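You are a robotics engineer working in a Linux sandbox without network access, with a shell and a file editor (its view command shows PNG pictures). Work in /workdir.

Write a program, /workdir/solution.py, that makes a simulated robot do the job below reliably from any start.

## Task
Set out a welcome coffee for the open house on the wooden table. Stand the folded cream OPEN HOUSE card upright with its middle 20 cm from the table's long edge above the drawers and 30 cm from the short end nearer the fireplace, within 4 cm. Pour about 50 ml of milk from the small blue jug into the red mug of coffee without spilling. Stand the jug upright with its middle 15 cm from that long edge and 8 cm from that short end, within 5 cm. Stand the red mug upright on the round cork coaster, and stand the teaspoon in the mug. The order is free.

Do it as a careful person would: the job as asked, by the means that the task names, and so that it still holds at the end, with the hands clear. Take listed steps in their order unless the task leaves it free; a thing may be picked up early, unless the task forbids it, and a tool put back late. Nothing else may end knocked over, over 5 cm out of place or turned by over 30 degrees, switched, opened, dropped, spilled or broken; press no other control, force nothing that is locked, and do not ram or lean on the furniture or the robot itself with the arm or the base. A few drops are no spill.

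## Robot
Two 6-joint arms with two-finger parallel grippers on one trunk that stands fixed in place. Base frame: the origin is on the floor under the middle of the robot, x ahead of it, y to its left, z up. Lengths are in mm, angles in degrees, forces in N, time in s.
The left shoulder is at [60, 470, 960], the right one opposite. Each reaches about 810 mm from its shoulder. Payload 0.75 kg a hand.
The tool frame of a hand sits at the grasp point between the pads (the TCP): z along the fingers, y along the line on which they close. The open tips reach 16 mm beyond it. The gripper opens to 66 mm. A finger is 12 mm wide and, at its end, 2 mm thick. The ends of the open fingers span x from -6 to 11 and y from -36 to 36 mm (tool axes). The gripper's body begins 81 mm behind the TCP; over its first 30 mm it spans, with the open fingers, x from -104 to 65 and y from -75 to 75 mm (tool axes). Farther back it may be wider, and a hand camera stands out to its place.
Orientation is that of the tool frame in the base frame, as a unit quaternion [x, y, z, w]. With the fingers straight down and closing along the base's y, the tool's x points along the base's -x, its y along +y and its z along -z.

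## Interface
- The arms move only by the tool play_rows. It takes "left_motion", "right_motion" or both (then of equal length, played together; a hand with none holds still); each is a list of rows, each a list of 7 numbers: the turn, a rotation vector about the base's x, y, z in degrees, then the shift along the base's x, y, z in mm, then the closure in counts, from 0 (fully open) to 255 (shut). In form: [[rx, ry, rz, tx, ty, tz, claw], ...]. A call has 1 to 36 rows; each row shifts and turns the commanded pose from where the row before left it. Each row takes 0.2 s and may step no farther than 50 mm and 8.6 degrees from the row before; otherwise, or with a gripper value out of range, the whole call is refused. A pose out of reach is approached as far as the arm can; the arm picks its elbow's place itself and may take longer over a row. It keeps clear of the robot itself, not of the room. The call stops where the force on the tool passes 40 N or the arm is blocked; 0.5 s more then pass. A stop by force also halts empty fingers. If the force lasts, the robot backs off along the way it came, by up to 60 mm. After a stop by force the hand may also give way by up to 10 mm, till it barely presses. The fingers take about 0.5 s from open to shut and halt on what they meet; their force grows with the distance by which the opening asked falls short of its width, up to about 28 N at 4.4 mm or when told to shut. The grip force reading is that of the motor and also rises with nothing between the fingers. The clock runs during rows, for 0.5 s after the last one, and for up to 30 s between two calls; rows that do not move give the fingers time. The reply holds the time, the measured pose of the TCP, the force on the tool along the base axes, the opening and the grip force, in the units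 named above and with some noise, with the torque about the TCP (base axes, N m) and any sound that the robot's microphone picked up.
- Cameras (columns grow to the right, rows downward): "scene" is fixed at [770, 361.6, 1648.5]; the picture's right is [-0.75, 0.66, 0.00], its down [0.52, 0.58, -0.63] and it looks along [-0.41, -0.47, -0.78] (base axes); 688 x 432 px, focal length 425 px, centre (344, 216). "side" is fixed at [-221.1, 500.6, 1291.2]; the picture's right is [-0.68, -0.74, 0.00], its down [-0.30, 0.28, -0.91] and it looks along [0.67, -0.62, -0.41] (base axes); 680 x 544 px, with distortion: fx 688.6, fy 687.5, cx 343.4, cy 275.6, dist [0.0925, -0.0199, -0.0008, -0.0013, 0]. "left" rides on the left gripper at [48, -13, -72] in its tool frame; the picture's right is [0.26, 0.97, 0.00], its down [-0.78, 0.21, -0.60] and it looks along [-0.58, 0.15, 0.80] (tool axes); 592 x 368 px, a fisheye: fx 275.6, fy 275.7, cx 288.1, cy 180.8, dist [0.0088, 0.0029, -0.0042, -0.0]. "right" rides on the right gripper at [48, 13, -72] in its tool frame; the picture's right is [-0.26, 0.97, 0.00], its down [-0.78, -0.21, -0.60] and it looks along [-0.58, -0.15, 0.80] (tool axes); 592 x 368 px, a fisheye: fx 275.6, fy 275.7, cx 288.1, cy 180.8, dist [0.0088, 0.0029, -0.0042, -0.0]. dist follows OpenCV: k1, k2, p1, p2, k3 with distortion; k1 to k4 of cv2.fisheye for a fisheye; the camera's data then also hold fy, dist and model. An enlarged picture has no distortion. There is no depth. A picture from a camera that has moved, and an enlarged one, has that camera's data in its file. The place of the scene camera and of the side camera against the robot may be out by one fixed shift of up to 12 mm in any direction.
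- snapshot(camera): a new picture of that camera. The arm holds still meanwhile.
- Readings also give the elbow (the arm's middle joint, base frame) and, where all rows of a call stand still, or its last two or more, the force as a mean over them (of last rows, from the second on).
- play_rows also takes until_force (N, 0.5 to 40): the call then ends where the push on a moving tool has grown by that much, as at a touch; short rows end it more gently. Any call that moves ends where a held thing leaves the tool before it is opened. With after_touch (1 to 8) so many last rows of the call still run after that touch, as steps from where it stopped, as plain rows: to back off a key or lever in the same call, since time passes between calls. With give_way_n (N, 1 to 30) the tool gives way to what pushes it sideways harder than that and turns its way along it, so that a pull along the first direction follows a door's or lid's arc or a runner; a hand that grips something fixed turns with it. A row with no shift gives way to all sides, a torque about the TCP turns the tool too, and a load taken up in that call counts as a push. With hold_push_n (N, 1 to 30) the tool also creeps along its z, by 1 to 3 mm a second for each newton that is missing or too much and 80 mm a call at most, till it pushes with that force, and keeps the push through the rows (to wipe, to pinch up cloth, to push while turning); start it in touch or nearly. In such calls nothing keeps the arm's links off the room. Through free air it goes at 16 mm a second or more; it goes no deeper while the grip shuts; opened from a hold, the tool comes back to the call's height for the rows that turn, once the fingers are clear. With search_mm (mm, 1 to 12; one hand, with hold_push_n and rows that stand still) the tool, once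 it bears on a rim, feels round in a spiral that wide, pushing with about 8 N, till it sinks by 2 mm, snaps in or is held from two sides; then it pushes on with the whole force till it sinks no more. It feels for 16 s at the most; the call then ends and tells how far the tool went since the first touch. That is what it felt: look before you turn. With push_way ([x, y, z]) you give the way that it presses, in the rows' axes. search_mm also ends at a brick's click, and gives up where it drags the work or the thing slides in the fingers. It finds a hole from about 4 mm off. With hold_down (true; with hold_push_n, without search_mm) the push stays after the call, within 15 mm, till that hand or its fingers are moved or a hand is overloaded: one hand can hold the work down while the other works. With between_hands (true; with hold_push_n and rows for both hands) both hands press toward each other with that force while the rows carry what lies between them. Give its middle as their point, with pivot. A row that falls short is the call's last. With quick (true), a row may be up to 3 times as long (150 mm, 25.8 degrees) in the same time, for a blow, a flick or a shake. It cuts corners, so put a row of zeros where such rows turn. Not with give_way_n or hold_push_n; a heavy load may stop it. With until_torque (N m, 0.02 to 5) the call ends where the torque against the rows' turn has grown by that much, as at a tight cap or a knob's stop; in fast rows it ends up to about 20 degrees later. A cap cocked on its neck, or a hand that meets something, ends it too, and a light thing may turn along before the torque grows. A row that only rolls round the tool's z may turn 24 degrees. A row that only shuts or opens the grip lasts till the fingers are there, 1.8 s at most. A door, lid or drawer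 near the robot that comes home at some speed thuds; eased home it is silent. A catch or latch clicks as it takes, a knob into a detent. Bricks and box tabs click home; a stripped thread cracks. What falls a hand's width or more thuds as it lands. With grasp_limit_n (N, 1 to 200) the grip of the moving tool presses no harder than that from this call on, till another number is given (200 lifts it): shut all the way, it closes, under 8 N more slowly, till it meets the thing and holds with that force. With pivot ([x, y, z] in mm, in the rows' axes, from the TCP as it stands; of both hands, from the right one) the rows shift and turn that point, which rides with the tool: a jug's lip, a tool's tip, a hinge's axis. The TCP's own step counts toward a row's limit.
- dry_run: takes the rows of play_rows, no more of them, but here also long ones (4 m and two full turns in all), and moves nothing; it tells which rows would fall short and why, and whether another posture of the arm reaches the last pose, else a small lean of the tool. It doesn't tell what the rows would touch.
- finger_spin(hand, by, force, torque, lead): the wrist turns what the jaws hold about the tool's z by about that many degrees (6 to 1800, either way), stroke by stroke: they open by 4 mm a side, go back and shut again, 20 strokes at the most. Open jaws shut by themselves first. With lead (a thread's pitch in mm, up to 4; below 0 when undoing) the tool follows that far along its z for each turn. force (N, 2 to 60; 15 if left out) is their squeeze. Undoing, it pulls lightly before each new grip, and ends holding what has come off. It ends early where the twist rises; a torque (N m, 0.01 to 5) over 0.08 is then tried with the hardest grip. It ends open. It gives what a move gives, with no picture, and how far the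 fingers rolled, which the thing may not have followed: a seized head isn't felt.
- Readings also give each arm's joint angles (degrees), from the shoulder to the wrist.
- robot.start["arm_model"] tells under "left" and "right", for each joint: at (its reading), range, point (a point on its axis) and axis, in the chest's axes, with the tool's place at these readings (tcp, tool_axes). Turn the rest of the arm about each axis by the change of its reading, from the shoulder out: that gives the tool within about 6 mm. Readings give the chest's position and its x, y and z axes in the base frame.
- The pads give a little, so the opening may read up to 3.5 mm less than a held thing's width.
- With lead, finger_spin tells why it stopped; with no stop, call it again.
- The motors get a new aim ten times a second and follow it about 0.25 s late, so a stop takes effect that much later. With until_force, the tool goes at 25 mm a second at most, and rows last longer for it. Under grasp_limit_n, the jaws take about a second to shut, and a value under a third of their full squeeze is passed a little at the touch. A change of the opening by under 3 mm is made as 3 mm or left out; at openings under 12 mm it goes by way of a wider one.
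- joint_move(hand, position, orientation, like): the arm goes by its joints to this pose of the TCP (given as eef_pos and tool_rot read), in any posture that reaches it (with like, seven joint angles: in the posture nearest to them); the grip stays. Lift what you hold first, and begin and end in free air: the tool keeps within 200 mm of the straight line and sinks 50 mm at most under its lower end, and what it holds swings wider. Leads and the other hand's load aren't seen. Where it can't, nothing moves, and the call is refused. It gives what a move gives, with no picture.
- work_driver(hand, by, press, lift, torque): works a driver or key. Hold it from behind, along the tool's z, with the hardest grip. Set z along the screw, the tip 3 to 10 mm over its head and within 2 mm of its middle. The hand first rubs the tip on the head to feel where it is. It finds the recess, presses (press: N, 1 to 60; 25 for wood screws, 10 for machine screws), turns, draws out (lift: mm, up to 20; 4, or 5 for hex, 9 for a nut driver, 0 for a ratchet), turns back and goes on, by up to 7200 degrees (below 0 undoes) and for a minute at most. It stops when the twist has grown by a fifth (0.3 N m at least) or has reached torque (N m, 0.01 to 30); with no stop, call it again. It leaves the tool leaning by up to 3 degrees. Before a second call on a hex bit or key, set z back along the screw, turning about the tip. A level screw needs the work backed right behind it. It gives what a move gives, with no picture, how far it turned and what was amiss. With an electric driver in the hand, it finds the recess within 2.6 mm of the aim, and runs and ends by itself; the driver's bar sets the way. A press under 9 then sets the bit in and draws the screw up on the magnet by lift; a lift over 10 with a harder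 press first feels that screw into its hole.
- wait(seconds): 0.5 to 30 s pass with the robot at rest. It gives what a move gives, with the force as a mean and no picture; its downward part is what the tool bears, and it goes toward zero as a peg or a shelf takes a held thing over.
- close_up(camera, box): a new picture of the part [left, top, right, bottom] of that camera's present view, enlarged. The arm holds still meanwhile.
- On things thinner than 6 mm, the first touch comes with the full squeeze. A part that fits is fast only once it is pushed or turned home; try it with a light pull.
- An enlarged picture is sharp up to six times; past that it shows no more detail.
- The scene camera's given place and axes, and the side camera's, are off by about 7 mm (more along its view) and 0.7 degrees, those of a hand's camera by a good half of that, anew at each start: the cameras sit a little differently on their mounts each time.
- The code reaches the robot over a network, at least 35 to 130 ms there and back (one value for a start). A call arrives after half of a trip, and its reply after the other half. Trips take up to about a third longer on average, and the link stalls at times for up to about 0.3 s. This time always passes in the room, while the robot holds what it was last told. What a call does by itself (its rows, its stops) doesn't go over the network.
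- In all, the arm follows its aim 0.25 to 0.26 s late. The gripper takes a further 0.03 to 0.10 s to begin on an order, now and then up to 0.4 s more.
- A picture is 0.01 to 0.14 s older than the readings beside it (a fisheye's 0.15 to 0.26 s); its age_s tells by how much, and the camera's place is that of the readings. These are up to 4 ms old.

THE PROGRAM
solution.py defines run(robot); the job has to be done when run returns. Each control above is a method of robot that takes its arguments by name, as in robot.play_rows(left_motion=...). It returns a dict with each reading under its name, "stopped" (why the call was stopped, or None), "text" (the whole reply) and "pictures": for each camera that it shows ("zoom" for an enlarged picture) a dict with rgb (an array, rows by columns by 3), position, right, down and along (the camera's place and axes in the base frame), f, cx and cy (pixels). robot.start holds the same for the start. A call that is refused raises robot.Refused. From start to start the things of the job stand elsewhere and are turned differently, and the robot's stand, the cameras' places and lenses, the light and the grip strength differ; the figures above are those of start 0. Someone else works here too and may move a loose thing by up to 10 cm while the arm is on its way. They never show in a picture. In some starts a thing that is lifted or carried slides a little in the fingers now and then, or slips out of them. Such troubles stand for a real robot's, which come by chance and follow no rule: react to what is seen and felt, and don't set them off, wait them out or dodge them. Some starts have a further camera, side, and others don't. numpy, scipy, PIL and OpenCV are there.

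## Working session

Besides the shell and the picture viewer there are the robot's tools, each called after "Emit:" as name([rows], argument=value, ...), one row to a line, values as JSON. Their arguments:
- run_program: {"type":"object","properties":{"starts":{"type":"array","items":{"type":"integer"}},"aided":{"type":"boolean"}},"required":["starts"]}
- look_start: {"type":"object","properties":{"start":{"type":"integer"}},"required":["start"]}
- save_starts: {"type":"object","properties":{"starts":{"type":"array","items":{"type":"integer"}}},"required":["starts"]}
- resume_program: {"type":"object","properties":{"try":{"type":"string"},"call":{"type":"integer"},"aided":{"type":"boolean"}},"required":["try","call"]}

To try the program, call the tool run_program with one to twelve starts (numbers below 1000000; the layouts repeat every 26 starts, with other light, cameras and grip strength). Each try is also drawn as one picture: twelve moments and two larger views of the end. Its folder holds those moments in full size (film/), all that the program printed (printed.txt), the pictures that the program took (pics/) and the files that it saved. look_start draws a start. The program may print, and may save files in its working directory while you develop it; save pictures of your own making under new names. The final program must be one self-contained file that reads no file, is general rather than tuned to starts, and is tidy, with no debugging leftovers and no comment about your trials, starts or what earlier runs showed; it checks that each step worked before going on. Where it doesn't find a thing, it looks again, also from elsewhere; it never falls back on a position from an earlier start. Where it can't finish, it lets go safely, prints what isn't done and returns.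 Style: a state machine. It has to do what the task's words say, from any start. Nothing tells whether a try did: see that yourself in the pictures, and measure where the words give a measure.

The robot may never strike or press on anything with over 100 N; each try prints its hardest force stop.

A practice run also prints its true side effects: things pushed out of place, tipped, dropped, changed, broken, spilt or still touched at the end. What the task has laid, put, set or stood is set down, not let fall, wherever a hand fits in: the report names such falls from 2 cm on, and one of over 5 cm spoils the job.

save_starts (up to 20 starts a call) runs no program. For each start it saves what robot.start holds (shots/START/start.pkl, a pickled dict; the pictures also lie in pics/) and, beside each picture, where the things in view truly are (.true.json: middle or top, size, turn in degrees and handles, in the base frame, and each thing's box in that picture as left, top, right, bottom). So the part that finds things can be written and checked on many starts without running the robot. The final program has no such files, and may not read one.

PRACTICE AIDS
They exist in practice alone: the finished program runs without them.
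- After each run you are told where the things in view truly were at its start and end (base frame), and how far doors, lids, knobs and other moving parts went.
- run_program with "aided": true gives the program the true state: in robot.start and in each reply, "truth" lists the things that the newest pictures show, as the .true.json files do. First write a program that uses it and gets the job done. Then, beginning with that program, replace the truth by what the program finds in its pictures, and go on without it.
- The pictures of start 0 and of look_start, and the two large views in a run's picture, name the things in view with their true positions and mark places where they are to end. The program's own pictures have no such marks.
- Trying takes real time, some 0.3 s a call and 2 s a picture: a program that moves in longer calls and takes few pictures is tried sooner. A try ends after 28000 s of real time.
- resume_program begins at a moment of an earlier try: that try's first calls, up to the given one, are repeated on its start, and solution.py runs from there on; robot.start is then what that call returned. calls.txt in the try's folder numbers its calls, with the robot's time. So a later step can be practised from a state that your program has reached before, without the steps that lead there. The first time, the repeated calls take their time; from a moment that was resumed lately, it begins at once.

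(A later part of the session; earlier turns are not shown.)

```bash
cd /workdir && cat src/30_vision.py
```

```text
# ----------------------------------------------------------------------------
# Vision: outlines of the shapes are laid over the pictures and fitted to edges.
# ----------------------------------------------------------------------------

class Thing(Placed):
    def __init__(self, shape, guess, parent=None):
        super().__init__(guess, parent)
        self.shape = shape

    def place(self, T, parent):
        self.put(inv(parent.T) @ T, parent)

    @property
    def yaw(self):
        return yaw_of(self.T)

    @property
    def cloud(self):
        return apply(self.T, self.shape.cloud)

    def gap(self, points):
        return self.shape.gap(apply(inv(self.T), points))

    def hides(self, points, eye):
        """Which of the points lie behind this thing."""
        back = inv(self.T)
        p, eye = apply(back, points), apply(back, eye)
        way = unit(eye - p)
        nearest = ((self.shape.middle - p) * way).sum(-1, keepdims=True)
        farthest = np.linalg.norm(eye - p, axis=-1, keepdims=True)
        depth = np.clip(nearest + np.linspace(-1, 1, 15) * self.shape.extent, 4, farthest)
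        return self.shape.bulk(p[:, None] + way[:, None] * depth[..., None]).min(1, initial=99) < 0.5

    def outline(self, eye, parts=None):
        """Each part with the points and outward normals of its visible outline. That of a handle counts only
        where it stands well out from the body's."""
        T = self.T
        local = apply(inv(T), eye)
        for part in parts or self.shape.parts:
            p, n = part.outline(local)
            depth = np.arange(-90, 91, 6.0) if isinstance(part, Skin) else np.arange(6, 91, 6.0)
            ray = (p + 1.5 * n)[:, None] + unit(local - p)[:, None] * depth[:, None]
            clear = 5 if part not in self.shape.body else 0 if isinstance(part, Skin) else -2
            keep = self.shape.bulk(ray).min(1) > clear
            if keep.any():
                yield part, apply(T, p[keep]), n[keep] @ T[:3, :3].T


def camera_pose(data):
    u, _, v = np.linalg.svd(np.column_stack([data["right"], data["down"], data["along"]]))
    return pose(u @ v, data["position"])


class Picture:
    """A picture, its lens and the estimated place of its camera."""

    def __init__(self, data, camera):
        self.camera = camera
        self.rgb = cv2.GaussianBlur(np.asarray(data["rgb"], np.float32), (0, 0), 0.6)
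        self.focal = np.array([data["f"], data.get("fy", data["f"])], float)
        self.centre = np.array([data["cx"], data["cy"]], float)
        self.model, self.dist = data.get("model"), data.get("dist")
        self.free = np.zeros(self.rgb.shape[:2], np.float32)
        self.free[3:-3, 3:-3] = 1
        if self.model == "fisheye":
            v, u = np.indices(self.free.shape)
            self.free[np.hypot(u - self.centre[0], v - self.centre[1]) > 1.08 * self.focal[0]] = 0
        self.tints = {}
        self.refresh()

    def refresh(self):
        self.T = self.camera.T
        self.eye = self.T[:3, 3]

    def project(self, points):
        q = (np.asarray(points, float) - self.eye) @ self.T[:3, :3]
        if self.model == "fisheye":
            r = np.maximum(np.hypot(q[..., 0], q[..., 1]), 1e-9)
            angle = np.arctan2(r, q[..., 2])
            bent = angle * np.polyval([*self.dist[::-1], 1], np.minimum(angle, 1.3) ** 2)
            xy = q[..., :2] * (bent / r)[..., None]
        else:
            xy = np.clip(q[..., :2] / np.maximum(q[..., 2:], 1e-3), -20, 20)
            if self.model:
                k1, k2, p1, p2, k3 = self.dist
                x, y = xy[..., 0], xy[..., 1]
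                r2 = np.minimum(x * x + y * y, 1.0)
                gain = np.polyval([k3, k2, k1, 1], r2)
                xy = np.stack([x * gain + 2 * p1 * x * y + p2 * (r2 + 2 * x * x),
                               y * gain + 2 * p2 * x * y + p1 * (r2 + 2 * y * y)], -1)
        return xy * self.focal + self.centre

    def pixel_size(self, points):
        return np.linalg.norm(np.asarray(points) - self.eye, axis=-1) / self.focal[0]

    def hide(self, clouds):
        """Leave out what lies behind these convex bodies."""
        for cloud in clouds:
            ahead = cloud[(cloud - self.eye) @ self.T[:3, 2] > 10]
            if len(ahead) > 2:
                hull = cv2.convexHull(np.round(self.project(ahead)).astype(np.int32))
                cv2.fillConvexPoly(self.free, hull, 0)
                cv2.polylines(self.free, [hull], True, 0, 5)

    def read(self, layer, pixels):
        """Values of a layer of the picture at an array of pixels."""
        flat = pixels.reshape(-1, 2).astype(np.float32)
        padded = np.zeros((len(flat) // 1024 + 1, 1024, 2), np.float32)
        padded.reshape(-1, 2)[:len(flat)] = flat
        values = cv2.remap(layer, padded, None, cv2.INTER_LINEAR)
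        return values.reshape(-1, *layer.shape[2:])[:len(flat)].reshape(pixels.shape[:-1] + layer.shape[2:])

    def likeness(self, kind, points):
        """The tint at points of the room, and whether they are in view."""
        if kind not in self.tints:
            self.tints[kind] = cv2.GaussianBlur(tint(self.rgb, kind), (0, 0), 0.7)
        pixels = self.project(points)
        return self.read(self.tints[kind], pixels), self.read(self.free, pixels) > 0.99

    def parted(self, kind, inside, outside):
        """The contrast between pairs of points on the two sides of an outline; zero where they are out of view."""
        if kind in METALS:
            pixels = self.project(np.stack([inside, outside]))
            return contrast(*self.read(self.rgb, pixels), kind) * (self.read(self.free, pixels) > 0.99).all(0)
        like, seen = self.likeness(kind, np.stack([inside, outside]))
        return (like[0] - like[1]) * seen.all(0)

    def edges(self, kind, points, normals, reach):
        """How far along its normal, within reach (mm), each outline point meets the edge of its colour."""
        size = self.pixel_size(points)
        step = np.maximum(size / 2, reach / 24)[:, None]
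        ticks = np.arange(-32, 33)
        pixels = self.project(points[:, None] + normals[:, None] * (step * ticks)[..., None])
        rgb, free = self.read(self.rgb, pixels), self.read(self.free, pixels) > 0.99
        offsets = step * ticks[4:-4]
        limit = np.maximum(reach, 2 * size)[:, None]
        drop = contrast(rgb[:, :-8], rgb[:, 8:], kind) * (free[:, :-8] & free[:, 8:] & (np.abs(offsets) <= limit))
        rows = np.arange(len(points))
        best = np.argmax(drop * (1 - 0.4 * (offsets / limit) ** 2), axis=1)
        slope = np.linalg.norm(rgb[:, 2:-6] - rgb[:, 6:-2], axis=-1) * (np.abs(np.arange(57) - best[:, None]) <= 4)
        peak = np.maximum(slope - 0.65 * slope.max(1, keepdims=True), 0) + 1e-9
        return (peak * offsets).sum(1) / peak.sum(1), drop[rows, best] > 0.22, free[:, 28] & free[:, 36]


def agreement(picture, thing, twists, parts=None, slack=2.2):
    """How well the outline parts the thing's colour from the ground, with the thing moved by each of
    many twists about the base's origin. A handle that is seen counts for more than one that is hidden."""
    total, count = np.zeros(len(twists)), 0
    for part, p, n in thing.outline(picture.eye, parts):
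        share = len(p)
        keep = np.linspace(0, share - 1, min(share, max(50, 4000 // len(twists)))).astype(int)
        p, n = p[keep], n[keep] * np.maximum(slack, 1.3 * picture.pixel_size(p[keep]))[:, None]
        moved = p + twists[:, None, 3:]
        if twists[:, :3].any():
            moved = moved + np.cross(np.radians(twists[:, None, :3]), p)
        total += share * picture.parted(part.kind, moved - n, moved + n).mean(1)
        count += share * (1 if part in thing.shape.body else 0.4)
    return total / max(count, 1)


def slides(radius, step):
    grid = square_grid(radius, step)
    return np.hstack([0 * grid, grid])


def sweep(pictures, shape, start, radius, step=4.0):
    """Slide and turn a shape to where its outline agrees best with the pictures: (score, pose)."""
    tried = slides(radius, step)
    if isinstance(shape, (Vessel, Disc)):
        scores = sum(agreement(p, Thing(shape, start), tried, shape.body, 0.7 * step) for p in pictures)
        start = twisted(start, tried[scores.argmax()])
        tried = slides(2, 2)
    best = -np.inf, None
    for angle in np.arange(0, shape.turns or 1, shape.turn_step):
        trial = Thing(shape, start @ pose(rot_z(angle)))
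        scores = sum(agreement(p, trial, tried) for p in pictures)
        if scores.max() > best[0]:
            best = scores.max(), twisted(trial.T, tried[scores.argmax()])
    return best


def search(pictures, shape, around, radius, tries=4):
    """The likeliest place of a shape on the level through `around`: (score, pose)."""
    step = 4.0
    spots = square_grid(radius, step) + around
    side = math.isqrt(len(spots))
    ring = np.round(circle(1.8 * shape.radius / step, 0, 10)[:, :2]).astype(int)
    blobs = np.zeros((side, side), np.float32)
    for picture in pictures:
        pixels = picture.project(spots + shape.middle).reshape(side, side, 2)
        rgb = cv2.GaussianBlur(picture.read(picture.rgb, pixels), (0, 0), 0.2 * shape.radius / step)
        apart = np.array([contrast(rgb, np.roll(rgb, shift, (0, 1)), shape.kind) for shift in ring])
        blobs += (apart.mean(0) - 0.5 * apart.std(0)) * picture.read(picture.free, pixels)
    blobs = cv2.GaussianBlur(blobs, (0, 0), 0.55 * shape.radius / step)
    peaks = np.flatnonzero((blobs == cv2.dilate(blobs, np.ones((9, 9)))) & (blobs > 0.03))
    found = [sweep(pictures, shape, pose(None, spots[k]), shape.blob_error)
             for k in peaks[np.argsort(-blobs.ravel()[peaks])][:tries]]
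    return max(found, key=first, default=(-np.inf, None))


def swing(pictures, thing):
    """Turn and slide a held thing between the fingers to where it agrees best with the pictures: (score, pose)."""
    hand = thing.parent.T
    across = square_grid(8, 2.0)[:, [0, 2, 1]] @ hand[:3, :3].T
    tried, best = np.hstack([0 * across, across]), (-np.inf, None)
    for angle in range(-36, 37, 2):
        trial = Thing(thing.shape, hand @ pose(rot_y(angle)) @ thing.local)
        scores = sum(agreement(p, trial, tried) for p in pictures)
        scores -= 0.006 * np.linalg.norm(across, axis=1) + 0.002 * abs(angle)
        if scores.max() > best[0]:
            best = scores.max(), twisted(trial.T, tried[scores.argmax()])
    return best


def align(belief, picture, things, cov):
    """Try places for a camera that is known only roughly (cov: of its twist), and take the one that agrees best."""
    cov = cov + 1e-6 * np.eye(6)
    random = np.random.default_rng(0)
    best, root = np.zeros(6), np.linalg.cholesky(cov)
    picture.refresh()
    for scale, count in ((1.3, 1200), (0.6, 400), (0.3, 300), (0.15, 200)):
        twists = np.vstack([best, best + scale * random.standard_normal((count, 6)) @ root.T])
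        scores = sum(agreement(picture, t, -twists, slack=1.5 + 2.5 * scale) for t in things)
        scores -= 0.008 * (np.linalg.solve(root, twists.T) ** 2).sum(0)
        best = twists[scores.argmax()]
    own = picture.camera
    while own not in belief.blocks:
        own = own.parent
    own.value = own.value + np.linalg.solve(own.lever(), best)
    picture.refresh()


def adjust(belief, pictures, things, reaches=(7, 5, 3.5, 2.5, 1.8, 1.5), blockers=()):
    """Fit the belief's values to the edges in the pictures. Returns the covariance after the fit and,
    by thing, picture and part, the shares of the outline that met an edge and that were in view."""
    prior = np.linalg.inv(belief.cov)
    for reach in reaches:
        shares = [np.zeros((len(pictures), len(thing.shape.parts), 2)) for thing in things]
        found = [(np.zeros((0, len(prior))), *np.zeros((3, 0)))]
        levers = [belief.lever(thing) for thing in things]
        for i, picture in enumerate(pictures):
            picture.refresh()
            own = belief.lever(picture.camera)
            for j, thing in enumerate(things):
                outline = list(thing.outline(picture.eye))
                whole = sum(len(p) for _, p, _ in outline)
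                for part, p, n in outline:
                    count = max(len(p), 40 if isinstance(part, Skin) else 15)
                    keep = picture.read(picture.free, picture.project(p)) > 0.99
                    for other in blockers:
                        if other is not thing and keep.any():
                            keep[keep] = ~other.hides(p[keep], picture.eye)
                    if not keep.any():
                        continue
                    p, n = p[keep], n[keep]
                    offset, met, seen = picture.edges(part.kind, p, n, reach)
                    sigma = np.hypot(0.5 * picture.pixel_size(p), 0.35)
                    close = met & seen & (np.abs(offset) < 2.5 * sigma)
                    shares[j][i, thing.shape.parts.index(part)] = close.sum() / count, seen.sum() / count
                    rows = np.hstack([np.radians(np.cross(p, n)), n])[met] @ (levers[j] - own)
                    found.append((rows, offset[met], sigma[met], np.full(met.sum(), min(1.0, 50 / whole))))
        A, want, sigma, weight = map(np.concatenate, zip(*found))
        step = np.zeros(len(prior))
        for scale in (0.8 * reach, 0.5 * reach, 0.3 * reach, 0.25 * reach):
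            w = weight / sigma ** 2 / (1 + ((A @ step - want) / np.maximum(scale, 1.3 * sigma)) ** 2) ** 2
            cov = np.linalg.inv(prior + A.T @ (A * w[:, None]))
            step = cov @ (prior @ (belief.mean - belief.values) + A.T @ (w * want))
        belief.assume(belief.values + step)
    for picture in pictures:
        picture.refresh()
    return (cov + cov.T) / 2, shares


def find_corner(pictures, inside, blockers):
    """The corner of the table near the points `inside`, from the edges that the pictures agree on at the table's
    height; the long edge faces the robot. Returns (score, pose): x runs from the long edge inward, y outward along
    the long edge."""
    step, centre = 3.0, np.r_[inside.mean(0)[:2], TABLE_Z]
    grid = square_grid(540, step) + centre
    side = math.isqrt(len(grid))
    maps = []
    for picture in pictures:
        picture.refresh()
        pixels = picture.project(grid)
        seen = (picture.read(picture.free, pixels) > 0.99) & (picture.pixel_size(grid) < 3.5)
        for thing in blockers:
            shadow = thing.cloud
            share = (picture.eye[2] - TABLE_Z) / np.maximum(picture.eye[2] - shadow[:, 2:], 10)
            shadow = (picture.eye + (shadow - picture.eye) * share - grid[0])[:, :2] / step
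            hull = cv2.convexHull(shadow.astype(np.int32))
            seen &= cv2.fillConvexPoly(np.ones((side, side), np.uint8), hull, 0).ravel() > 0
        colour = np.log(picture.read(picture.rgb, pixels) + 15)
        maps.append(np.column_stack([colour, seen]).astype(np.float32).reshape(side, side, 4))
    best, middle = (0.0, None), (side - 1) / 2
    outward = bearing(centre)
    for yaw in np.arange(outward - 60, outward + 60, 1.0):
        sums = np.zeros((2, 2, side, side), np.float32)
        for flat in maps:
            turned = cv2.warpAffine(flat, cv2.getRotationMatrix2D((middle, middle), yaw, 1), (side, side))
            for k, run in enumerate(((1, 13), (13, 1))):
                smooth = cv2.blur(turned, run)
                a, b = np.roll(smooth, 1, 1 - k), np.roll(smooth, -1, 1 - k)
                seen = np.minimum(a[..., 3], b[..., 3]) > 0.995
                change = functools.reduce(np.maximum, cv2.split(cv2.absdiff(a, b))[:3])
                sums[k] += np.minimum(change / 0.3, 1) * seen, seen
        edge = sums[:, 0] / (sums[:, 1] + 0.7)
        long_edge = cv2.boxFilter(edge[0], -1, (1, 170), anchor=(0, 169), borderType=cv2.BORDER_CONSTANT)
        short_edge = cv2.boxFilter(edge[1], -1, (110, 1), anchor=(0, 0), borderType=cv2.BORDER_CONSTANT)
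        frame = standing(centre, yaw, TABLE_Z)
        local = apply(inv(frame), inside)
        ticks = (np.arange(side) - middle) * step
        room_x, room_y = local[:, 0].min() - ticks[None], ticks[:, None] - local[:, 1].max()
        facing = ticks[None] - inv(frame)[0, 3] > 150
        score = (long_edge + short_edge) * (facing & (room_x > 8) & (room_x < 200) & (room_y > 8) & (room_y < 200))
        row, column = np.unravel_index(score.argmax(), score.shape)
        if score.max() > best[0]:
            best = score.max(), frame @ pose(None, [ticks[column], ticks[row], 0])
    return best


def handle_shows(picture, poses):
    """For each pose of the spoon, how clearly its handle shows as a strip unlike the ground on both its sides."""
    x = np.arange(76, 115, 3.0)
    half, z = (np.interp(x, Spoon.stations[:, 0], Spoon.stations[:, k]) for k in (1, 2))
    spine = np.array([apply(T, np.column_stack([x, 0 * x, z])) for T in poses])
    broadside = np.cross(poses[:, None, :3, 0], unit(picture.eye - spine))
    across = unit(broadside)
    wide = half * np.abs((across * poses[:, None, :3, 1]).sum(-1)) + np.maximum(2.5, 1.5 * picture.pixel_size(spine))
    pixels = picture.project([spine + side * across * wide[..., None] for side in (-1, 0, 1)])
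    left, middle, right = picture.read(picture.rgb, pixels)
    apart = np.minimum(contrast(middle, left, "shiny"), contrast(middle, right, "shiny")) * (1 - tint(middle, "red"))
    return (apart * (picture.read(picture.free, pixels) > 0.99).all(0) * (broadside ** 2).sum(-1)).mean(1)


LEVELS = np.arange(30, 88, 0.25)


def waterline(picture, mug, blockers):
    """For each of the levels, how clearly the mug's far wall changes there from the drink to bare china."""
    picture.camera, mug, belief = Placed(picture.T), Thing(MUG, mug.T), Belief()
    belief.admit(mug, [0.3, 0.3, 1, 2, 2, 2])
    adjust(belief, [picture], [mug], (4, 2.5, 1.5, 1))
    eye = apply(inv(mug.T), picture.eye)
    ring = np.array([MUG_BORE * heading(bearing(eye) + a) for a in range(116, 245, 4)])
    wall = ring + np.arange(LEVELS[0] - 1, LEVELS[-1] + 1.1, 0.25)[:, None, None] * UP
    mouth = wall + (eye - wall) * (MUG.height - wall[..., 2:]) / (eye[2] - wall[..., 2:])
    points = apply(mug.T, wall)
    pixels = picture.project(points)
    seen = (np.hypot(mouth[..., 0], mouth[..., 1]) < MUG_BORE - 1.5) & (picture.read(picture.free, pixels) > 0.99)
    # The handle's upper joint shows through the wall as a red mark.
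    seen &= np.linalg.norm((wall - [MUG_BORE, 0, 80]) / [14, 14, 4], axis=-1) > 1
    for thing in blockers:
        hidden = thing.hides(points[::8].reshape(-1, 3), picture.eye).reshape(-1, len(ring))
        seen &= ~np.repeat(hidden, 8, 0)[:len(wall)]
    if not seen[-24:].any():
        return np.zeros(len(LEVELS))
    red, _, blue = np.moveaxis(np.log(picture.read(picture.rgb, pixels) + 20), -1, 0)
    warm = red - blue
    china = np.median(warm[-24:][seen[-24:]])
    step = np.clip(np.maximum((warm[:-8] - warm[8:]) / 0.25, (blue[8:] - blue[:-8]) / 0.8), 0, 1)
    return (step * np.clip(1.6 - np.abs(warm[8:] - china) / 0.2, 0, 1) * seen[8:] * seen[:-8]).mean(1)
```

```bash
cd /workdir && cat src/40_arm.py src/45_motion.py
```

```text
# ----------------------------------------------------------------------------
# The arm: kinematics and body.
# ----------------------------------------------------------------------------

FULL_OPENING, EMPTY_OPENING = 66.0, 1.0
FLANGE = np.array([[0, 0, 1], [0, 1, 0], [-1, 0, 0.0]])


def box_points(x, y, z, spacing=16.0):
    ticks = [np.linspace(a, b, int((b - a) / spacing) + 2) for a, b in (x, y, z)]
    grid = np.stack(np.meshgrid(*ticks, indexing="ij"), -1)
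    on_face = np.ones(grid.shape[:3], bool)
    on_face[1:-1, 1:-1, 1:-1] = False
    return grid[on_face]


# A finger, from its tip back: z, least and greatest x, least and greatest distance from its pad.
FINGER = np.array([(16, -1.7, 8.1, -0.3, 1.4), (-14, -11.9, 14.5, 2.4, 13), (-42, -22, 22, 3, 35),
                   (-58, -20, 24, 3, 42), (-81, -16, 20, 3, 42)])
PALM = [box_points((-28, 32), (-75, 75), (-111, -81)), box_points((36, 65), (-25, 25), (-92, -66)),
        box_points((-104, -30), (-25, 25), (-140, -85)), box_points((-35, 30), (-30, 30), (-235, -111), 25)]
PALM_POINTS = np.vstack(PALM)


def finger_corners(side, opening, sections=FINGER):
    return np.array([[[x0, y0, z], [x1, y0, z], [x1, y1, z], [x0, y1, z]]
                     for z, x0, x1, y0, y1 in sections]) * [1, side, 1] + [0, side * opening / 2, 0]


@functools.cache
def finger_points(opening):
    rails = [finger_corners(side, opening)[:, k] for side in (1, -1) for k in range(4)]
    return np.vstack([polyline(rail, 7.0) for rail in rails])


class FingerTips:
    """The ends of the two fingers, as the hand's own camera sees them."""

    def __init__(self, opening):
        self.parts = self.body = [Wedge(finger_corners(side, opening, FINGER[:2]).reshape(-1, 3)) for side in (1, -1)]

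    def bulk(self, p):
        return np.full(p.shape[:-1], 99.0)


class Wedge:
    """A convex body between four front and four back corners; its back has no outline."""

    kind = "dark"

    def __init__(self, corners):
        self.corners = corners

    def outline(self, eye):
        view = self.corners - eye
        flat = view @ tool_axes(view.mean(0), np.array([1.0, 0, 0]))
        hull = cv2.convexHull((flat[:, :2] / flat[:, 2:]).astype(np.float32), returnPoints=False).ravel()
        points, normals = [], []
        for a, b in zip(hull, np.roll(hull, -1)):
            if min(a, b) < 4:
                line = polyline(self.corners[[a, b]], 1.0)
                line = (line[1:] + line[:-1]) / 2
                n = unit(np.cross(view[a], view[b]))
                points.append(line)
                normals.append(np.tile(-np.sign(n @ view.mean(0)) * n, (len(line), 1)))
        return np.vstack(points), np.vstack(normals)


class Kinematics:
    """A six-joint arm with a spherical wrist, measured from the robot's own model of itself."""

    JOINTS = [0, 1, 3, 4, 5, 6]

    def __init__(self, model, chest):
        at, axis, point = (np.array(model[k])[self.JOINTS] for k in ("at", "axis", "point"))
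        self.low, self.high = np.array(model["range"])[self.JOINTS].T
        self.shoulder = np.round(chest) + point[1]
        self.upper, self.fore = length(point[2] - point[1]), length(point[4] - point[2])
        self.hand = length(model["tcp"] - point[4])
        self.crook = math.degrees(math.acos((point[2] - point[1])[2] / self.upper)) - at[1]
        if (point[2] - point[1])[:2] @ (point[4] - point[1])[:2] < 0:
            self.crook = -self.crook - 2 * at[1]
        mirror = np.sign(axis[0, 2])
        self.signs = np.array([mirror, 1, 1, mirror, 1, mirror])

    def chain(self, q):
        """The tool's pose, and a point on and the axis of each joint."""
        a = q * self.signs
        waist = rot_z(a[0])
        elbow = self.shoulder + waist @ rot_y(a[1] + self.crook)[:, 2] * self.upper
        fore = waist @ rot_y(a[1] + a[2] - 90)
        wrist = elbow + fore[:, 0] * self.fore
        bent = fore @ rot_x(a[3]) @ rot_y(a[4])
        tool = pose(bent @ rot_x(a[5]) @ FLANGE, wrist + bent[:, 0] * self.hand)
        points = np.array([self.shoulder, self.shoulder, elbow, wrist, wrist, wrist])
        axes = np.array([UP, waist[:, 1], waist[:, 1], fore[:, 0], bent[:, 1], bent[:, 0]]) * self.signs[:, None]
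        return tool, points, axes

    def tool(self, q):
        return self.chain(q)[0]

    def jacobian(self, q, point):
        """The twist about a point of the hand for one degree of each joint."""
        _, points, axes = self.chain(q)
        return np.vstack([axes.T, np.radians(np.cross(axes, point - points)).T])

    def solve(self, T):
        """The joint angles for tool poses, with the elbow up and the wrist bent down; NaN where there are none."""
        R = T[..., :3, :3] @ FLANGE.T
        x, y, z = np.moveaxis(T[..., :3, 3] - self.hand * R[..., 0] - self.shoulder, -1, 0)
        cosine = (x * x + y * y + z * z - self.upper ** 2 - self.fore ** 2) / (2 * self.upper * self.fore)
        bend = np.arccos(np.where(np.abs(cosine) < 0.999, cosine, np.nan))
        raised = np.arctan2(np.hypot(x, y), z) - np.arctan2(self.fore * np.sin(bend), self.upper + self.fore * cosine)
        waist = np.arctan2(y, x)
        cw, sw, cp, sp = (f(a)[..., None] for a in (waist, raised + bend - np.pi / 2) for f in (np.cos, np.sin))
        outward, across = cw * R[..., 0, :] + sw * R[..., 1, :], cw * R[..., 1, :] - sw * R[..., 0, :]
        along, above = cp * outward - sp * R[..., 2, :], sp * outward + cp * R[..., 2, :]
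        wrist = [np.arctan2(across[..., 0], -above[..., 0]), np.arccos(np.clip(along[..., 0], -1, 1)),
                 np.arctan2(along[..., 1], along[..., 2])]
        angles = np.degrees(np.stack([waist, raised, bend, *wrist], -1))
        return (angles + [0, -self.crook, self.crook, 0, 0, 0]) * self.signs

    def leeway(self, q):
        """How many degrees the joints are from their limits and a straight wrist. A stretched elbow counts too,
        as its friction then reads like a blow."""
        low = np.maximum(self.low, [-np.inf, -np.inf, -np.inf, -np.inf, 8, -np.inf])
        elbow = np.interp(q[..., 2] - self.crook, (0, 10, 39, 180), (-10, 0, 3, 144))
        return np.nan_to_num(np.minimum(np.minimum(q - low, self.high - q).min(-1), elbow), nan=-99)

    def skeleton(self, q):
        """Points spread over the hand and along the arm's links."""
        tool, points, _ = self.chain(q)
        hand = np.vstack([PALM_POINTS[::5], finger_points(40)[::8]])
        return np.vstack([apply(tool, hand), polyline(points[1:4], 30)])

    def bodies(self, T, q, opening):
        """The arm as convex clouds of points: the fingers first."""
        points = self.chain(q)[1]
        parts = [finger_corners(side, opening).reshape(-1, 3) for side in (1, -1)] + PALM
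        cube = box_points(*[(-30, 30)] * 3, 99)
        links = [np.vstack([points[a] + cube, points[b] + cube]) for a, b in ((2, 3), (1, 2))]
        return [apply(T, part) for part in parts] + links


# ----------------------------------------------------------------------------
# Motion.
# ----------------------------------------------------------------------------

class Trouble(Exception):
    """A step did not work out."""


# How far the command runs ahead of each joint while it turns in its positive and its negative direction.
LEAD = np.array([[0.15, -0.35, 0.1, 0.2, 0.2, 0.2], [-0.15, -2.6, -0.75, -0.2, -0.4, -0.2]])


class Arm:
    """One arm, moved along paths of true joint angles in spite of its soft joints."""

    def __init__(self, link, name):
        start = link.robot.start
        self.link, self.name, self.other = link, name, None
        self.kinematics = Kinematics(start["arm_model"][name], start["chest position"])
        self.joints = Joints(self.kinematics)
        self.take_in(start)
        self.hand = Placed(np.eye(4), self.joints)
        self.camera = Placed(inv(self.hand.T) @ camera_pose(start["pictures"][name]), self.hand)
        self.reset()
        self.claw, self.load = 255 * (1 - self.opening / FULL_OPENING), None

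    def reset(self):
        """Forget the command and what has been learnt about its lead."""
        self.command, self.lead = None, LEAD.copy()

    def take_in(self, reply):
        self.joints.read = np.array(reply[self.name + "_joint angles"], float)[Kinematics.JOINTS]
        self.opening = reply[self.name + "_width"]

    @property
    def q(self):
        return self.joints.read + self.joints.value

    def tool(self, q):
        return self.kinematics.tool(q) @ self.hand.local

    def solve(self, T):
        return self.kinematics.solve(T @ inv(self.hand.local))

    def leeway(self, T):
        return self.kinematics.leeway(self.solve(T))

    def straight(self, poses, leeway, spacing=12.0):
        """The joint path along straight lines through tool poses; None if the arm cannot follow it."""
        steps = [poses[0]]
        for A, B in zip(poses, poses[1:]):
            twist = twist_between(A, B)
            count = math.ceil(max(length(twist[3:]), 3 * length(twist[:3]), 1) / spacing)
            steps += [twisted(A, twist * k / count) for k in range(1, count + 1)]
        path = self.solve(np.array(steps))
        if self.kinematics.leeway(path[1:]).min() > leeway and np.abs(np.diff(path, axis=0)).max() < 2.5 * spacing:
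            return path
        return None

    def anchor(self):
        """Rows count from the commanded pose. Where that isn't known, command the one that holds the arm still."""
        if self.command is None:
            self.command = self.joints.read + self.lead.mean(0)
            T = self.kinematics.tool(self.command)
            with contextlib.suppress(Trouble):
                self.link.call("joint_move", hand=self.name, position=T[:3, 3].tolist(),
                               orientation=Rotation.from_matrix(T[:3, :3]).as_quat().tolist(),
                               like=np.insert(self.command, 2, 0).tolist())
        return self.command

    def play(self, commands, still=0, **options):
        """Send joint commands, one a row."""
        rows, before = [], self.kinematics.tool(self.anchor())
        for command in commands:
            now = self.kinematics.tool(command)
            twist = twist_between(before, now)
            count = math.ceil(max(length(twist[:3]) / 8.4, length(twist[3:]) / 48, 1e-3))
            rows += [[*map(float, twist / count), round(self.claw)]] * count
            before, self.command = now, command
        rows += [[0.0] * 6 + [round(self.claw)]] * still
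        for k in range(0, len(rows), 36):
            reply = self.link.call("play_rows", **{self.name + "_motion": rows[k:k + 36]}, **options)
            if reply["stopped"] or "out of reach" in reply["text"]:
                self.command = None
                raise Trouble(f"the {self.name} arm was stopped: {reply['stopped'] or 'out of reach'}")

    def follow(self, path, speed, learn=True):
        """Go along a joint path at this speed (mm/s), with a gentle start and end."""
        path = np.vstack([self.q, path]) - self.joints.value
        tools = [self.kinematics.tool(q) for q in path]
        steps = [twist_between(A, B) for A, B in zip(tools, tools[1:])]
        run = np.r_[0, np.cumsum([max(length(s[3:]), 4.5 * length(s[:3]), 1e-3) for s in steps])]
        count = math.ceil(run[-1] / (0.2 * speed)) + 2
        pace = np.minimum(np.minimum(np.arange(count), np.arange(count)[::-1]) + 1, 3)
        marks = np.cumsum(pace) / pace.sum() * run[-1]
        here, ahead, commands = path[0], self.anchor() - path[0], []
        for q in np.stack([np.interp(marks, run, c) for c in path.T], -1):
            ahead = np.clip(ahead + 12 * (q - here), self.lead[1], self.lead[0])
            commands.append(q + ahead)
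            here = q
        self.play(commands, still=1)
        if (np.abs(self.command - self.joints.read - LEAD.mean(0)) > (LEAD[0] - LEAD[1]) / 2 + 2.6).any():
            self.reset()
        elif learn and speed <= 80:
            self.learn(ahead == self.lead)

    def learn(self, pulling):
        """Take the present lead of the joints that were last pulled one way as their lead for that way."""
        self.lead = np.where(pulling, self.command - self.joints.read, self.lead)
        least = 0.4 * (LEAD[0] - LEAD[1])
        self.lead[0] = np.where(pulling[1], np.maximum(self.lead[0], self.lead[1] + least), self.lead[0])
        self.lead[1] = np.minimum(self.lead[1], self.lead[0] - least)
        self.lead = np.clip(self.lead, LEAD - 2, LEAD + 2)

    def settle(self, q, within):
        """Correct the joints one by one until the tool is this near (mm) to where they put it."""
        self.link.call("wait", seconds=0.5)
        for attempt in range(8):
            off = q - self.q
            effect = self.kinematics.jacobian(q, self.hand.at) * [[2], [2], [2], [1], [1], [1]]
            wrong = np.linalg.norm(effect, axis=0) * np.abs(off) > 0.45 * within
            error = length(effect @ off)
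            if error < within or not wrong.any():
                return
            if attempt == 4 and error > 2.5 * within:
                self.reset()
            command, pulling = self.anchor(), np.array([wrong & (off > 0), wrong & (off < 0)])
            aim = np.where(wrong, q - self.joints.value + (pulling * self.lead).sum(0), command)
            self.play([(command + aim) / 2, aim], still=1)
            self.learn(pulling)
        if error > 10:
            raise Trouble(f"the {self.name} arm does not get to its aim")

    def relax(self):
        """Stand still with the command drawn back from the joints' lead, so that the arm does not creep."""
        limit = (LEAD[0] - LEAD[1]) / 4
        command = self.anchor()
        self.play([command + np.clip(self.joints.read + self.lead.mean(0) - command, -limit, limit)], still=1)

    def go(self, poses, speed, within=None, learn=True):
        """Move the tool along straight lines through poses."""
        path = self.straight([self.hand.T, *poses], leeway=-6)
        if path is None:
            raise Trouble(f"the {self.name} arm cannot reach along its way")
        self.follow(path[1:], speed, learn)
        if within:
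            self.settle(path[-1], within)

    def set_fingers(self, opening, force=200):
        self.claw = 255 * (1 - opening / FULL_OPENING)
        self.play([], still=3, grasp_limit_n=force)


class Link:
    """The connection to the robot; every reply brings the readings of both arms up to date."""

    def __init__(self, robot):
        self.robot = robot
        self.arms = [Arm(self, name) for name in ("left", "right")]
        self.arms[0].other, self.arms[1].other = self.arms[::-1]

    def call(self, control, **arguments):
        try:
            reply = getattr(self.robot, control)(**arguments)
        except self.robot.Refused as refusal:
            raise Trouble(f"{control} was refused: {refusal}") from refusal
        for arm in self.arms:
            if arm.name + "_width" in reply:
                arm.take_in(reply)
        return reply
```

```bash
cd /workdir && cat src/50_room.py
```

```text
# ----------------------------------------------------------------------------
# The room: where things are, kept up to date from all cameras.
# ----------------------------------------------------------------------------

# Standard deviations of corrections: three turns, then three shifts.
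ON_TABLE = [0.05, 0.05, 10, 6, 6, 0.1]
LEANING = [1.5, 1.5, 10, 6, 6, 1]
IN_HAND = [3, 3, 3, 3, 3, 3]
HAND_SLACK = np.array([0.3, 0.3, 0.3, 1.2, 1.2, 1.2])


def verdict(shares):
    """Whether a thing's outline met its edges in the pictures; None if it was hardly in view."""
    met, seen = np.moveaxis(shares, -1, 0)
    overall, clear_view = met.sum(0) > 0.5 * seen.sum(0) - 0.12, (met > np.maximum(0.6, 0.75 * seen)).any(0)
    return bool((overall | clear_view).all()) if seen.sum(0).max() > 0.25 else None


class Room:
    """The things, the table's corner and the true places of cameras and hands."""

    def __init__(self, link):
        self.link, self.arms, self.belief = link, link.arms, Belief()
        self.table, self.slab = Placed(np.eye(4)), Thing(Slab(), np.eye(4))
        self.things, self.missing, self.sighted = {}, set(SHAPES), set()
        self.corner = self.free_area = self.spoon_turn = None
        self.cameras = {arm.name: arm.camera for arm in self.arms}
        self.lenses = link.robot.start["pictures"]
        self.fixed = [name for name in ("scene", "side") if name in self.lenses]
        for name in self.fixed:
            self.cameras[name] = Placed(camera_pose(self.lenses[name]))
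            self.belief.admit(self.cameras[name], [0.6, 0.6, 0.6, 8, 8, 9])
        for arm in self.arms:
            self.belief.admit(arm.joints, [0.8, 1, 1, 2.5, 2.5, 2.5])
            self.belief.admit(arm.camera, [0.3, 0.3, 0.3, 3.5, 3.5, 3.5])

    @property
    def middle(self):
        """A point amid the things, or in front of the robot while none is known."""
        return np.median([t.at for t in self.things.values()] or [[450, 0, TABLE_Z]], axis=0)

    def riding_on(self, carrier):
        return [t for t in self.things.values() if t.rides_on(carrier)]

    def spot(self, inward, along):
        """The point of the table that is so far from its long edge and from its short end."""
        return apply(self.corner, [inward, -along, 0])

    def measures(self, points):
        return apply(inv(self.corner), points)[..., :2] * [1, -1]

    def beyond_free_area(self, points):
        """How far points lie toward the table's clutter, or too near its edge."""
        measures = self.measures(points)
        return np.maximum(measures - self.free_area - 30, 3 * (30 - measures)).max(-1).clip(0)

    def layout(self):
        return {name: (t.parent, t.local) for name, t in self.things.items()}

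    def changed_since(self, layout, by):
        """Whether a part of any thing has moved by so much against what carries it."""
        for name, thing in self.things.items():
            parent, before = layout.get(name, (None, None))
            if parent is not thing.parent:
                return True
            moves = apply(thing.local, thing.shape.cloud) - apply(before, thing.shape.cloud)
            if thing.shape is not DIPPED_SPOON and np.linalg.norm(moves, axis=1).max() > by:
                return True
        return False

    def resting_poses(self, name, T):
        """How a thing may rest under a pose, from low to high: at the coaster's rim it is in doubt."""
        if name == "coaster" or "coaster" not in self.things:
            return [standing(T[:2, 3], yaw_of(T), TABLE_Z)]
        poses = [resting(SHAPES[name], T, self.things["coaster"].at, Disc.radius + more) for more in (-8, 0, 8)]
        return poses[:1] + [b for a, b in zip(poses, poses[1:]) if not np.allclose(a, b, atol=0.01)]

    def revise(self, thing, T, parent):
        """Believe a thing to be in another pose. A standing mug that seems turned was rather misjudged before,
        so the spoon in it goes on leaning the same way."""
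        for rider in self.things.values():
            if rider.parent is thing and thing.parent is self.table:
                rider.put(pose(rot_z(thing.yaw - yaw_of(T))) @ rider.local, thing)
        thing.place(T, parent)

    def stand(self, name, T):
        """Believe a thing to rest under a pose."""
        rest = self.resting_poses(name, T)[0]
        thing = self.things.setdefault(name, Thing(SHAPES[name], rest))
        thing.shape = SHAPES[name]
        self.revise(thing, rest, self.table)

    @contextlib.contextmanager
    def supposing(self, name, T):
        """Take a standing thing to be elsewhere for a while."""
        thing = self.things[name]
        real = thing.local
        thing.place(T, self.table)
        yield
        thing.put(real, self.table)

    def dip(self, turn, slope=31):
        """Believe the spoon to lean in the mug."""
        spoon = self.things["spoon"]
        self.belief.dismiss(spoon)
        spoon.shape, self.spoon_turn = DIPPED_SPOON, turn
        spoon.put(spoon_in_mug(turn, slope), self.things["mug"])

    def forget(self, name):
        self.missing.discard(name)
        if name in self.things:
            self.belief.dismiss(self.things.pop(name))

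    def picture(self, name, focus=None):
        """A picture of a camera, enlarged on the points of focus; None if they are out of its view."""
        if focus is None:
            return self.masked(name, self.link.call("snapshot", camera=name)["pictures"][name])
        lens = Picture(self.lenses[name], self.cameras[name])
        size = np.array(lens.free.shape[::-1])
        pixels = lens.project(focus)
        middle, half = (pixels.max(0) + pixels.min(0)) / 2, np.maximum(np.ptp(pixels, axis=0) / 2 + 6, size / 14)
        box = np.clip([middle - half, middle + half], 0, size).astype(int)
        if (box[1] - box[0]).min() < 24:
            return None
        return self.masked(name, self.link.call("close_up", camera=name, box=box.ravel().tolist())["pictures"]["zoom"])

    def masked(self, name, data):
        picture = Picture(data, self.cameras[name])
        for arm in self.arms:
            bodies = arm.kinematics.bodies(arm.hand.T, arm.q, arm.opening)
            picture.hide(bodies[:2] if arm.name == name else bodies)
        return picture

    def close_ups(self, things, margin):
        corners = box_points(*[(-margin, margin)] * 2, (0, 1), 999)
        focus = np.vstack([t.cloud[::3, None] + corners for t in things]).reshape(-1, 3)
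        return [p for p in (self.picture(name, focus) for name in self.fixed) if p]

    def calibrate_mount(self, arm, pictures):
        """Find where the hand's camera sits from where it sees the finger tips; False if it does not see them."""
        tips = Thing(FingerTips(arm.opening), np.eye(4), arm.hand)
        for picture in pictures:
            picture.free[3:-3, 3:-3] = 1
            picture.refresh()
        shifts = np.vstack([square_grid(11, 1.0) + depth * UP for depth in range(-12, 13, 2)])
        tried = np.hstack([0 * shifts, shifts @ arm.camera.T[:3, :3].T])
        scores = sum(agreement(p, tips, tried, slack=1.0) for p in pictures)
        arm.camera.value = arm.camera.value - np.r_[0, 0, 0, shifts[scores.argmax()]]
        cov, shares = adjust(self.belief, pictures, [tips], (2.5, 2, 1.5, 1, 1))
        if shares[0][..., 0].max(0).min() < 0.5:
            self.belief.assume(self.belief.mean)
            return False
        self.belief.cov, self.belief.mean = cov, self.belief.values
        return True

    def keep(self, picture):
        """Tie a picture of a hand's camera to the table for later use."""
        picture.camera = Placed(inv(self.table.T) @ picture.T, self.table)
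        return picture

    def register(self, picture):
        """Fit the place of a kept picture to the things as they are now believed to stand."""
        belief = Belief()
        belief.admit(picture.camera, [0.5, 0.5, 0.5, 5, 5, 5])
        known = [t for name, t in self.things.items() if name not in self.missing]
        adjust(belief, [picture], known, blockers=self.blockers())

    def search_table(self, pictures, names):
        """Give each of these things its likeliest place anywhere on the table in front of the robot."""
        for name in sorted(names):
            _, T = search(pictures, SHAPES[name], np.array([450, 0, TABLE_Z]), 500, tries=6)
            if T is not None:
                self.stand(name, T)
                self.missing.add(name)

    def fix_corner(self, pictures, goals):
        """Find the table's corner, and take the strip that the things and their goals span as free of clutter."""
        places = np.array([t.at for t in self.things.values()])
        score, corner = find_corner(pictures, places, self.blockers())
        if score < 0.5:
            return False
        self.corner = corner
        self.belief.dismiss(self.table)
        self.free_area = np.maximum(np.max(goals, axis=0), [0, self.measures(places)[:, 1].max()])
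        return True

    def blockers(self):
        return [t for t in self.things.values() if t.shape.height > 30] + [self.slab]

    def fit(self, pictures):
        """Fit everything to the pictures; returns the covariance and a verdict by thing."""
        things = {name: t for name, t in self.things.items() if t.shape is not DIPPED_SPOON}
        for thing in things.values():
            thing.put(thing.local, thing.parent)
            at_rest = LEANING if lean(thing.T) > 1 else ON_TABLE
            self.belief.admit(thing, at_rest if thing.parent is self.table else IN_HAND)
        cov, shares = adjust(self.belief, pictures, list(things.values()), blockers=self.blockers())
        return cov, dict(zip(things, map(verdict, shares)))

    def observe(self, arms, doubt=0.0):
        """Bring the belief up to date with pictures of these arms' cameras and the fixed ones."""
        for arm in arms:
            arm.relax()
            arm.hand.put(np.eye(4), arm.joints)
            self.belief.admit(arm.hand, HAND_SLACK * (1 if arm.load is None else 2))
        if self.corner is None:
            self.belief.admit(self.table, [1e-3, 1e-3, 3, 40, 40, 1e-3])
        near = [self.picture(arm.name) for arm in arms]
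        if not self.things:
            return near
        pictures = near + self.close_ups(self.things.values(), 25)
        self.align_cameras(pictures, doubt)
        before = self.layout()
        cov, verdicts = self.fit(pictures)
        doubted = [name for name in verdicts if verdicts[name] is False]
        if any([self.seek(name, pictures) for name in doubted]):
            pictures = near + self.close_ups(self.things.values(), 25)
            cov, verdicts = self.fit(pictures)
        self.belief.cov, self.belief.mean = cov, self.belief.values
        self.sighted = {name for name in verdicts if verdicts[name]}
        self.missing -= self.sighted
        for name in set(doubted) - self.sighted:
            parent, local = before[name]
            self.revise(self.things[name], parent.T @ local, parent)
            if parent is self.table:
                self.missing.add(name)
        if self.spoon_turn is not None and "spoon" in self.missing and "mug" in self.sighted:
            self.seek_spoon_in_mug(pictures)
        return pictures

    def align_cameras(self, pictures, doubt):
        """Bring the cameras that are known too roughly for a fit near to their places."""
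        things = [t for t in self.things.values() if t.parent is self.table]
        at_things = np.hstack([np.radians(np.cross(np.eye(3), self.middle).T), np.eye(3)])
        for picture in pictures:
            L = self.belief.lever(picture.camera)
            cov = L @ self.belief.cov @ L.T
            if np.trace(at_things @ cov @ at_things.T) > 7 ** 2:
                align(self.belief, picture, things, cov + np.diag([0] * 3 + [doubt ** 2] * 3))

    def seek(self, name, pictures):
        """Search for a thing that isn't seen where it was believed to be; True if there is a likelier place."""
        thing = self.things[name]
        if thing.parent is self.table:
            pictures = pictures + self.close_ups([thing], 130)
            level = standing(thing.at, thing.yaw, TABLE_Z)
            found = [search(pictures, thing.shape, level[:3, 3], 200), sweep(pictures, thing.shape, level, 12)]
            rests = self.resting_poses(name, max(found, key=first)[1])
            score, T = max((sweep(pictures, thing.shape, rest, 12) for rest in rests), key=first)
        else:
            score, T = swing(pictures, thing)
        half_hidden = thing.parent is self.table and any(arm.load for arm in self.arms)
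        if score < sum(agreement(p, thing, np.zeros((1, 6)))[0] for p in pictures) + (0.2 if half_hidden else 0.03):
            return False
        self.revise(thing, T, thing.parent)
        return True

    def seek_spoon_in_mug(self, pictures):
        """See whether the spoon has stayed in the mug in which it was let go, and which way it leans."""
        swings, slopes = np.array(list(itertools.product(range(-60, 61, 3), range(22, 35, 3)))).T
        poses = self.things["mug"].T @ list(map(spoon_in_mug, self.spoon_turn + swings, slopes))
        scores = sum(handle_shows(p, poses) for p in pictures) - np.abs(swings) / 300 - np.abs(slopes - 31) / 60
        if scores.max() > 0.25:
            self.dip(self.spoon_turn + swings[scores.argmax()], slopes[scores.argmax()])
            self.missing.discard("spoon")

    def level(self, arm, low, high):
        """The level of the drink between two bounds, as an arm's camera and the fixed ones see it; else None."""
        mug = self.things["mug"]
        focus = mug.at + box_points((-50, 50), (-50, 50), (60, 110), 999)
        pictures = [self.picture(name, focus) for name in (arm.name, *self.fixed)]
        scores = sum(waterline(p, mug, [self.things["jug"]]) for p in pictures if p) * (LEVELS > low) * (LEVELS < high)
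        if scores.max() < 0.25:
            return None
        weights = np.maximum(scores - 0.6 * scores.max(), 0) * (np.abs(LEVELS - LEVELS[scores.argmax()]) < 2)
        return weights @ LEVELS / weights.sum()
```

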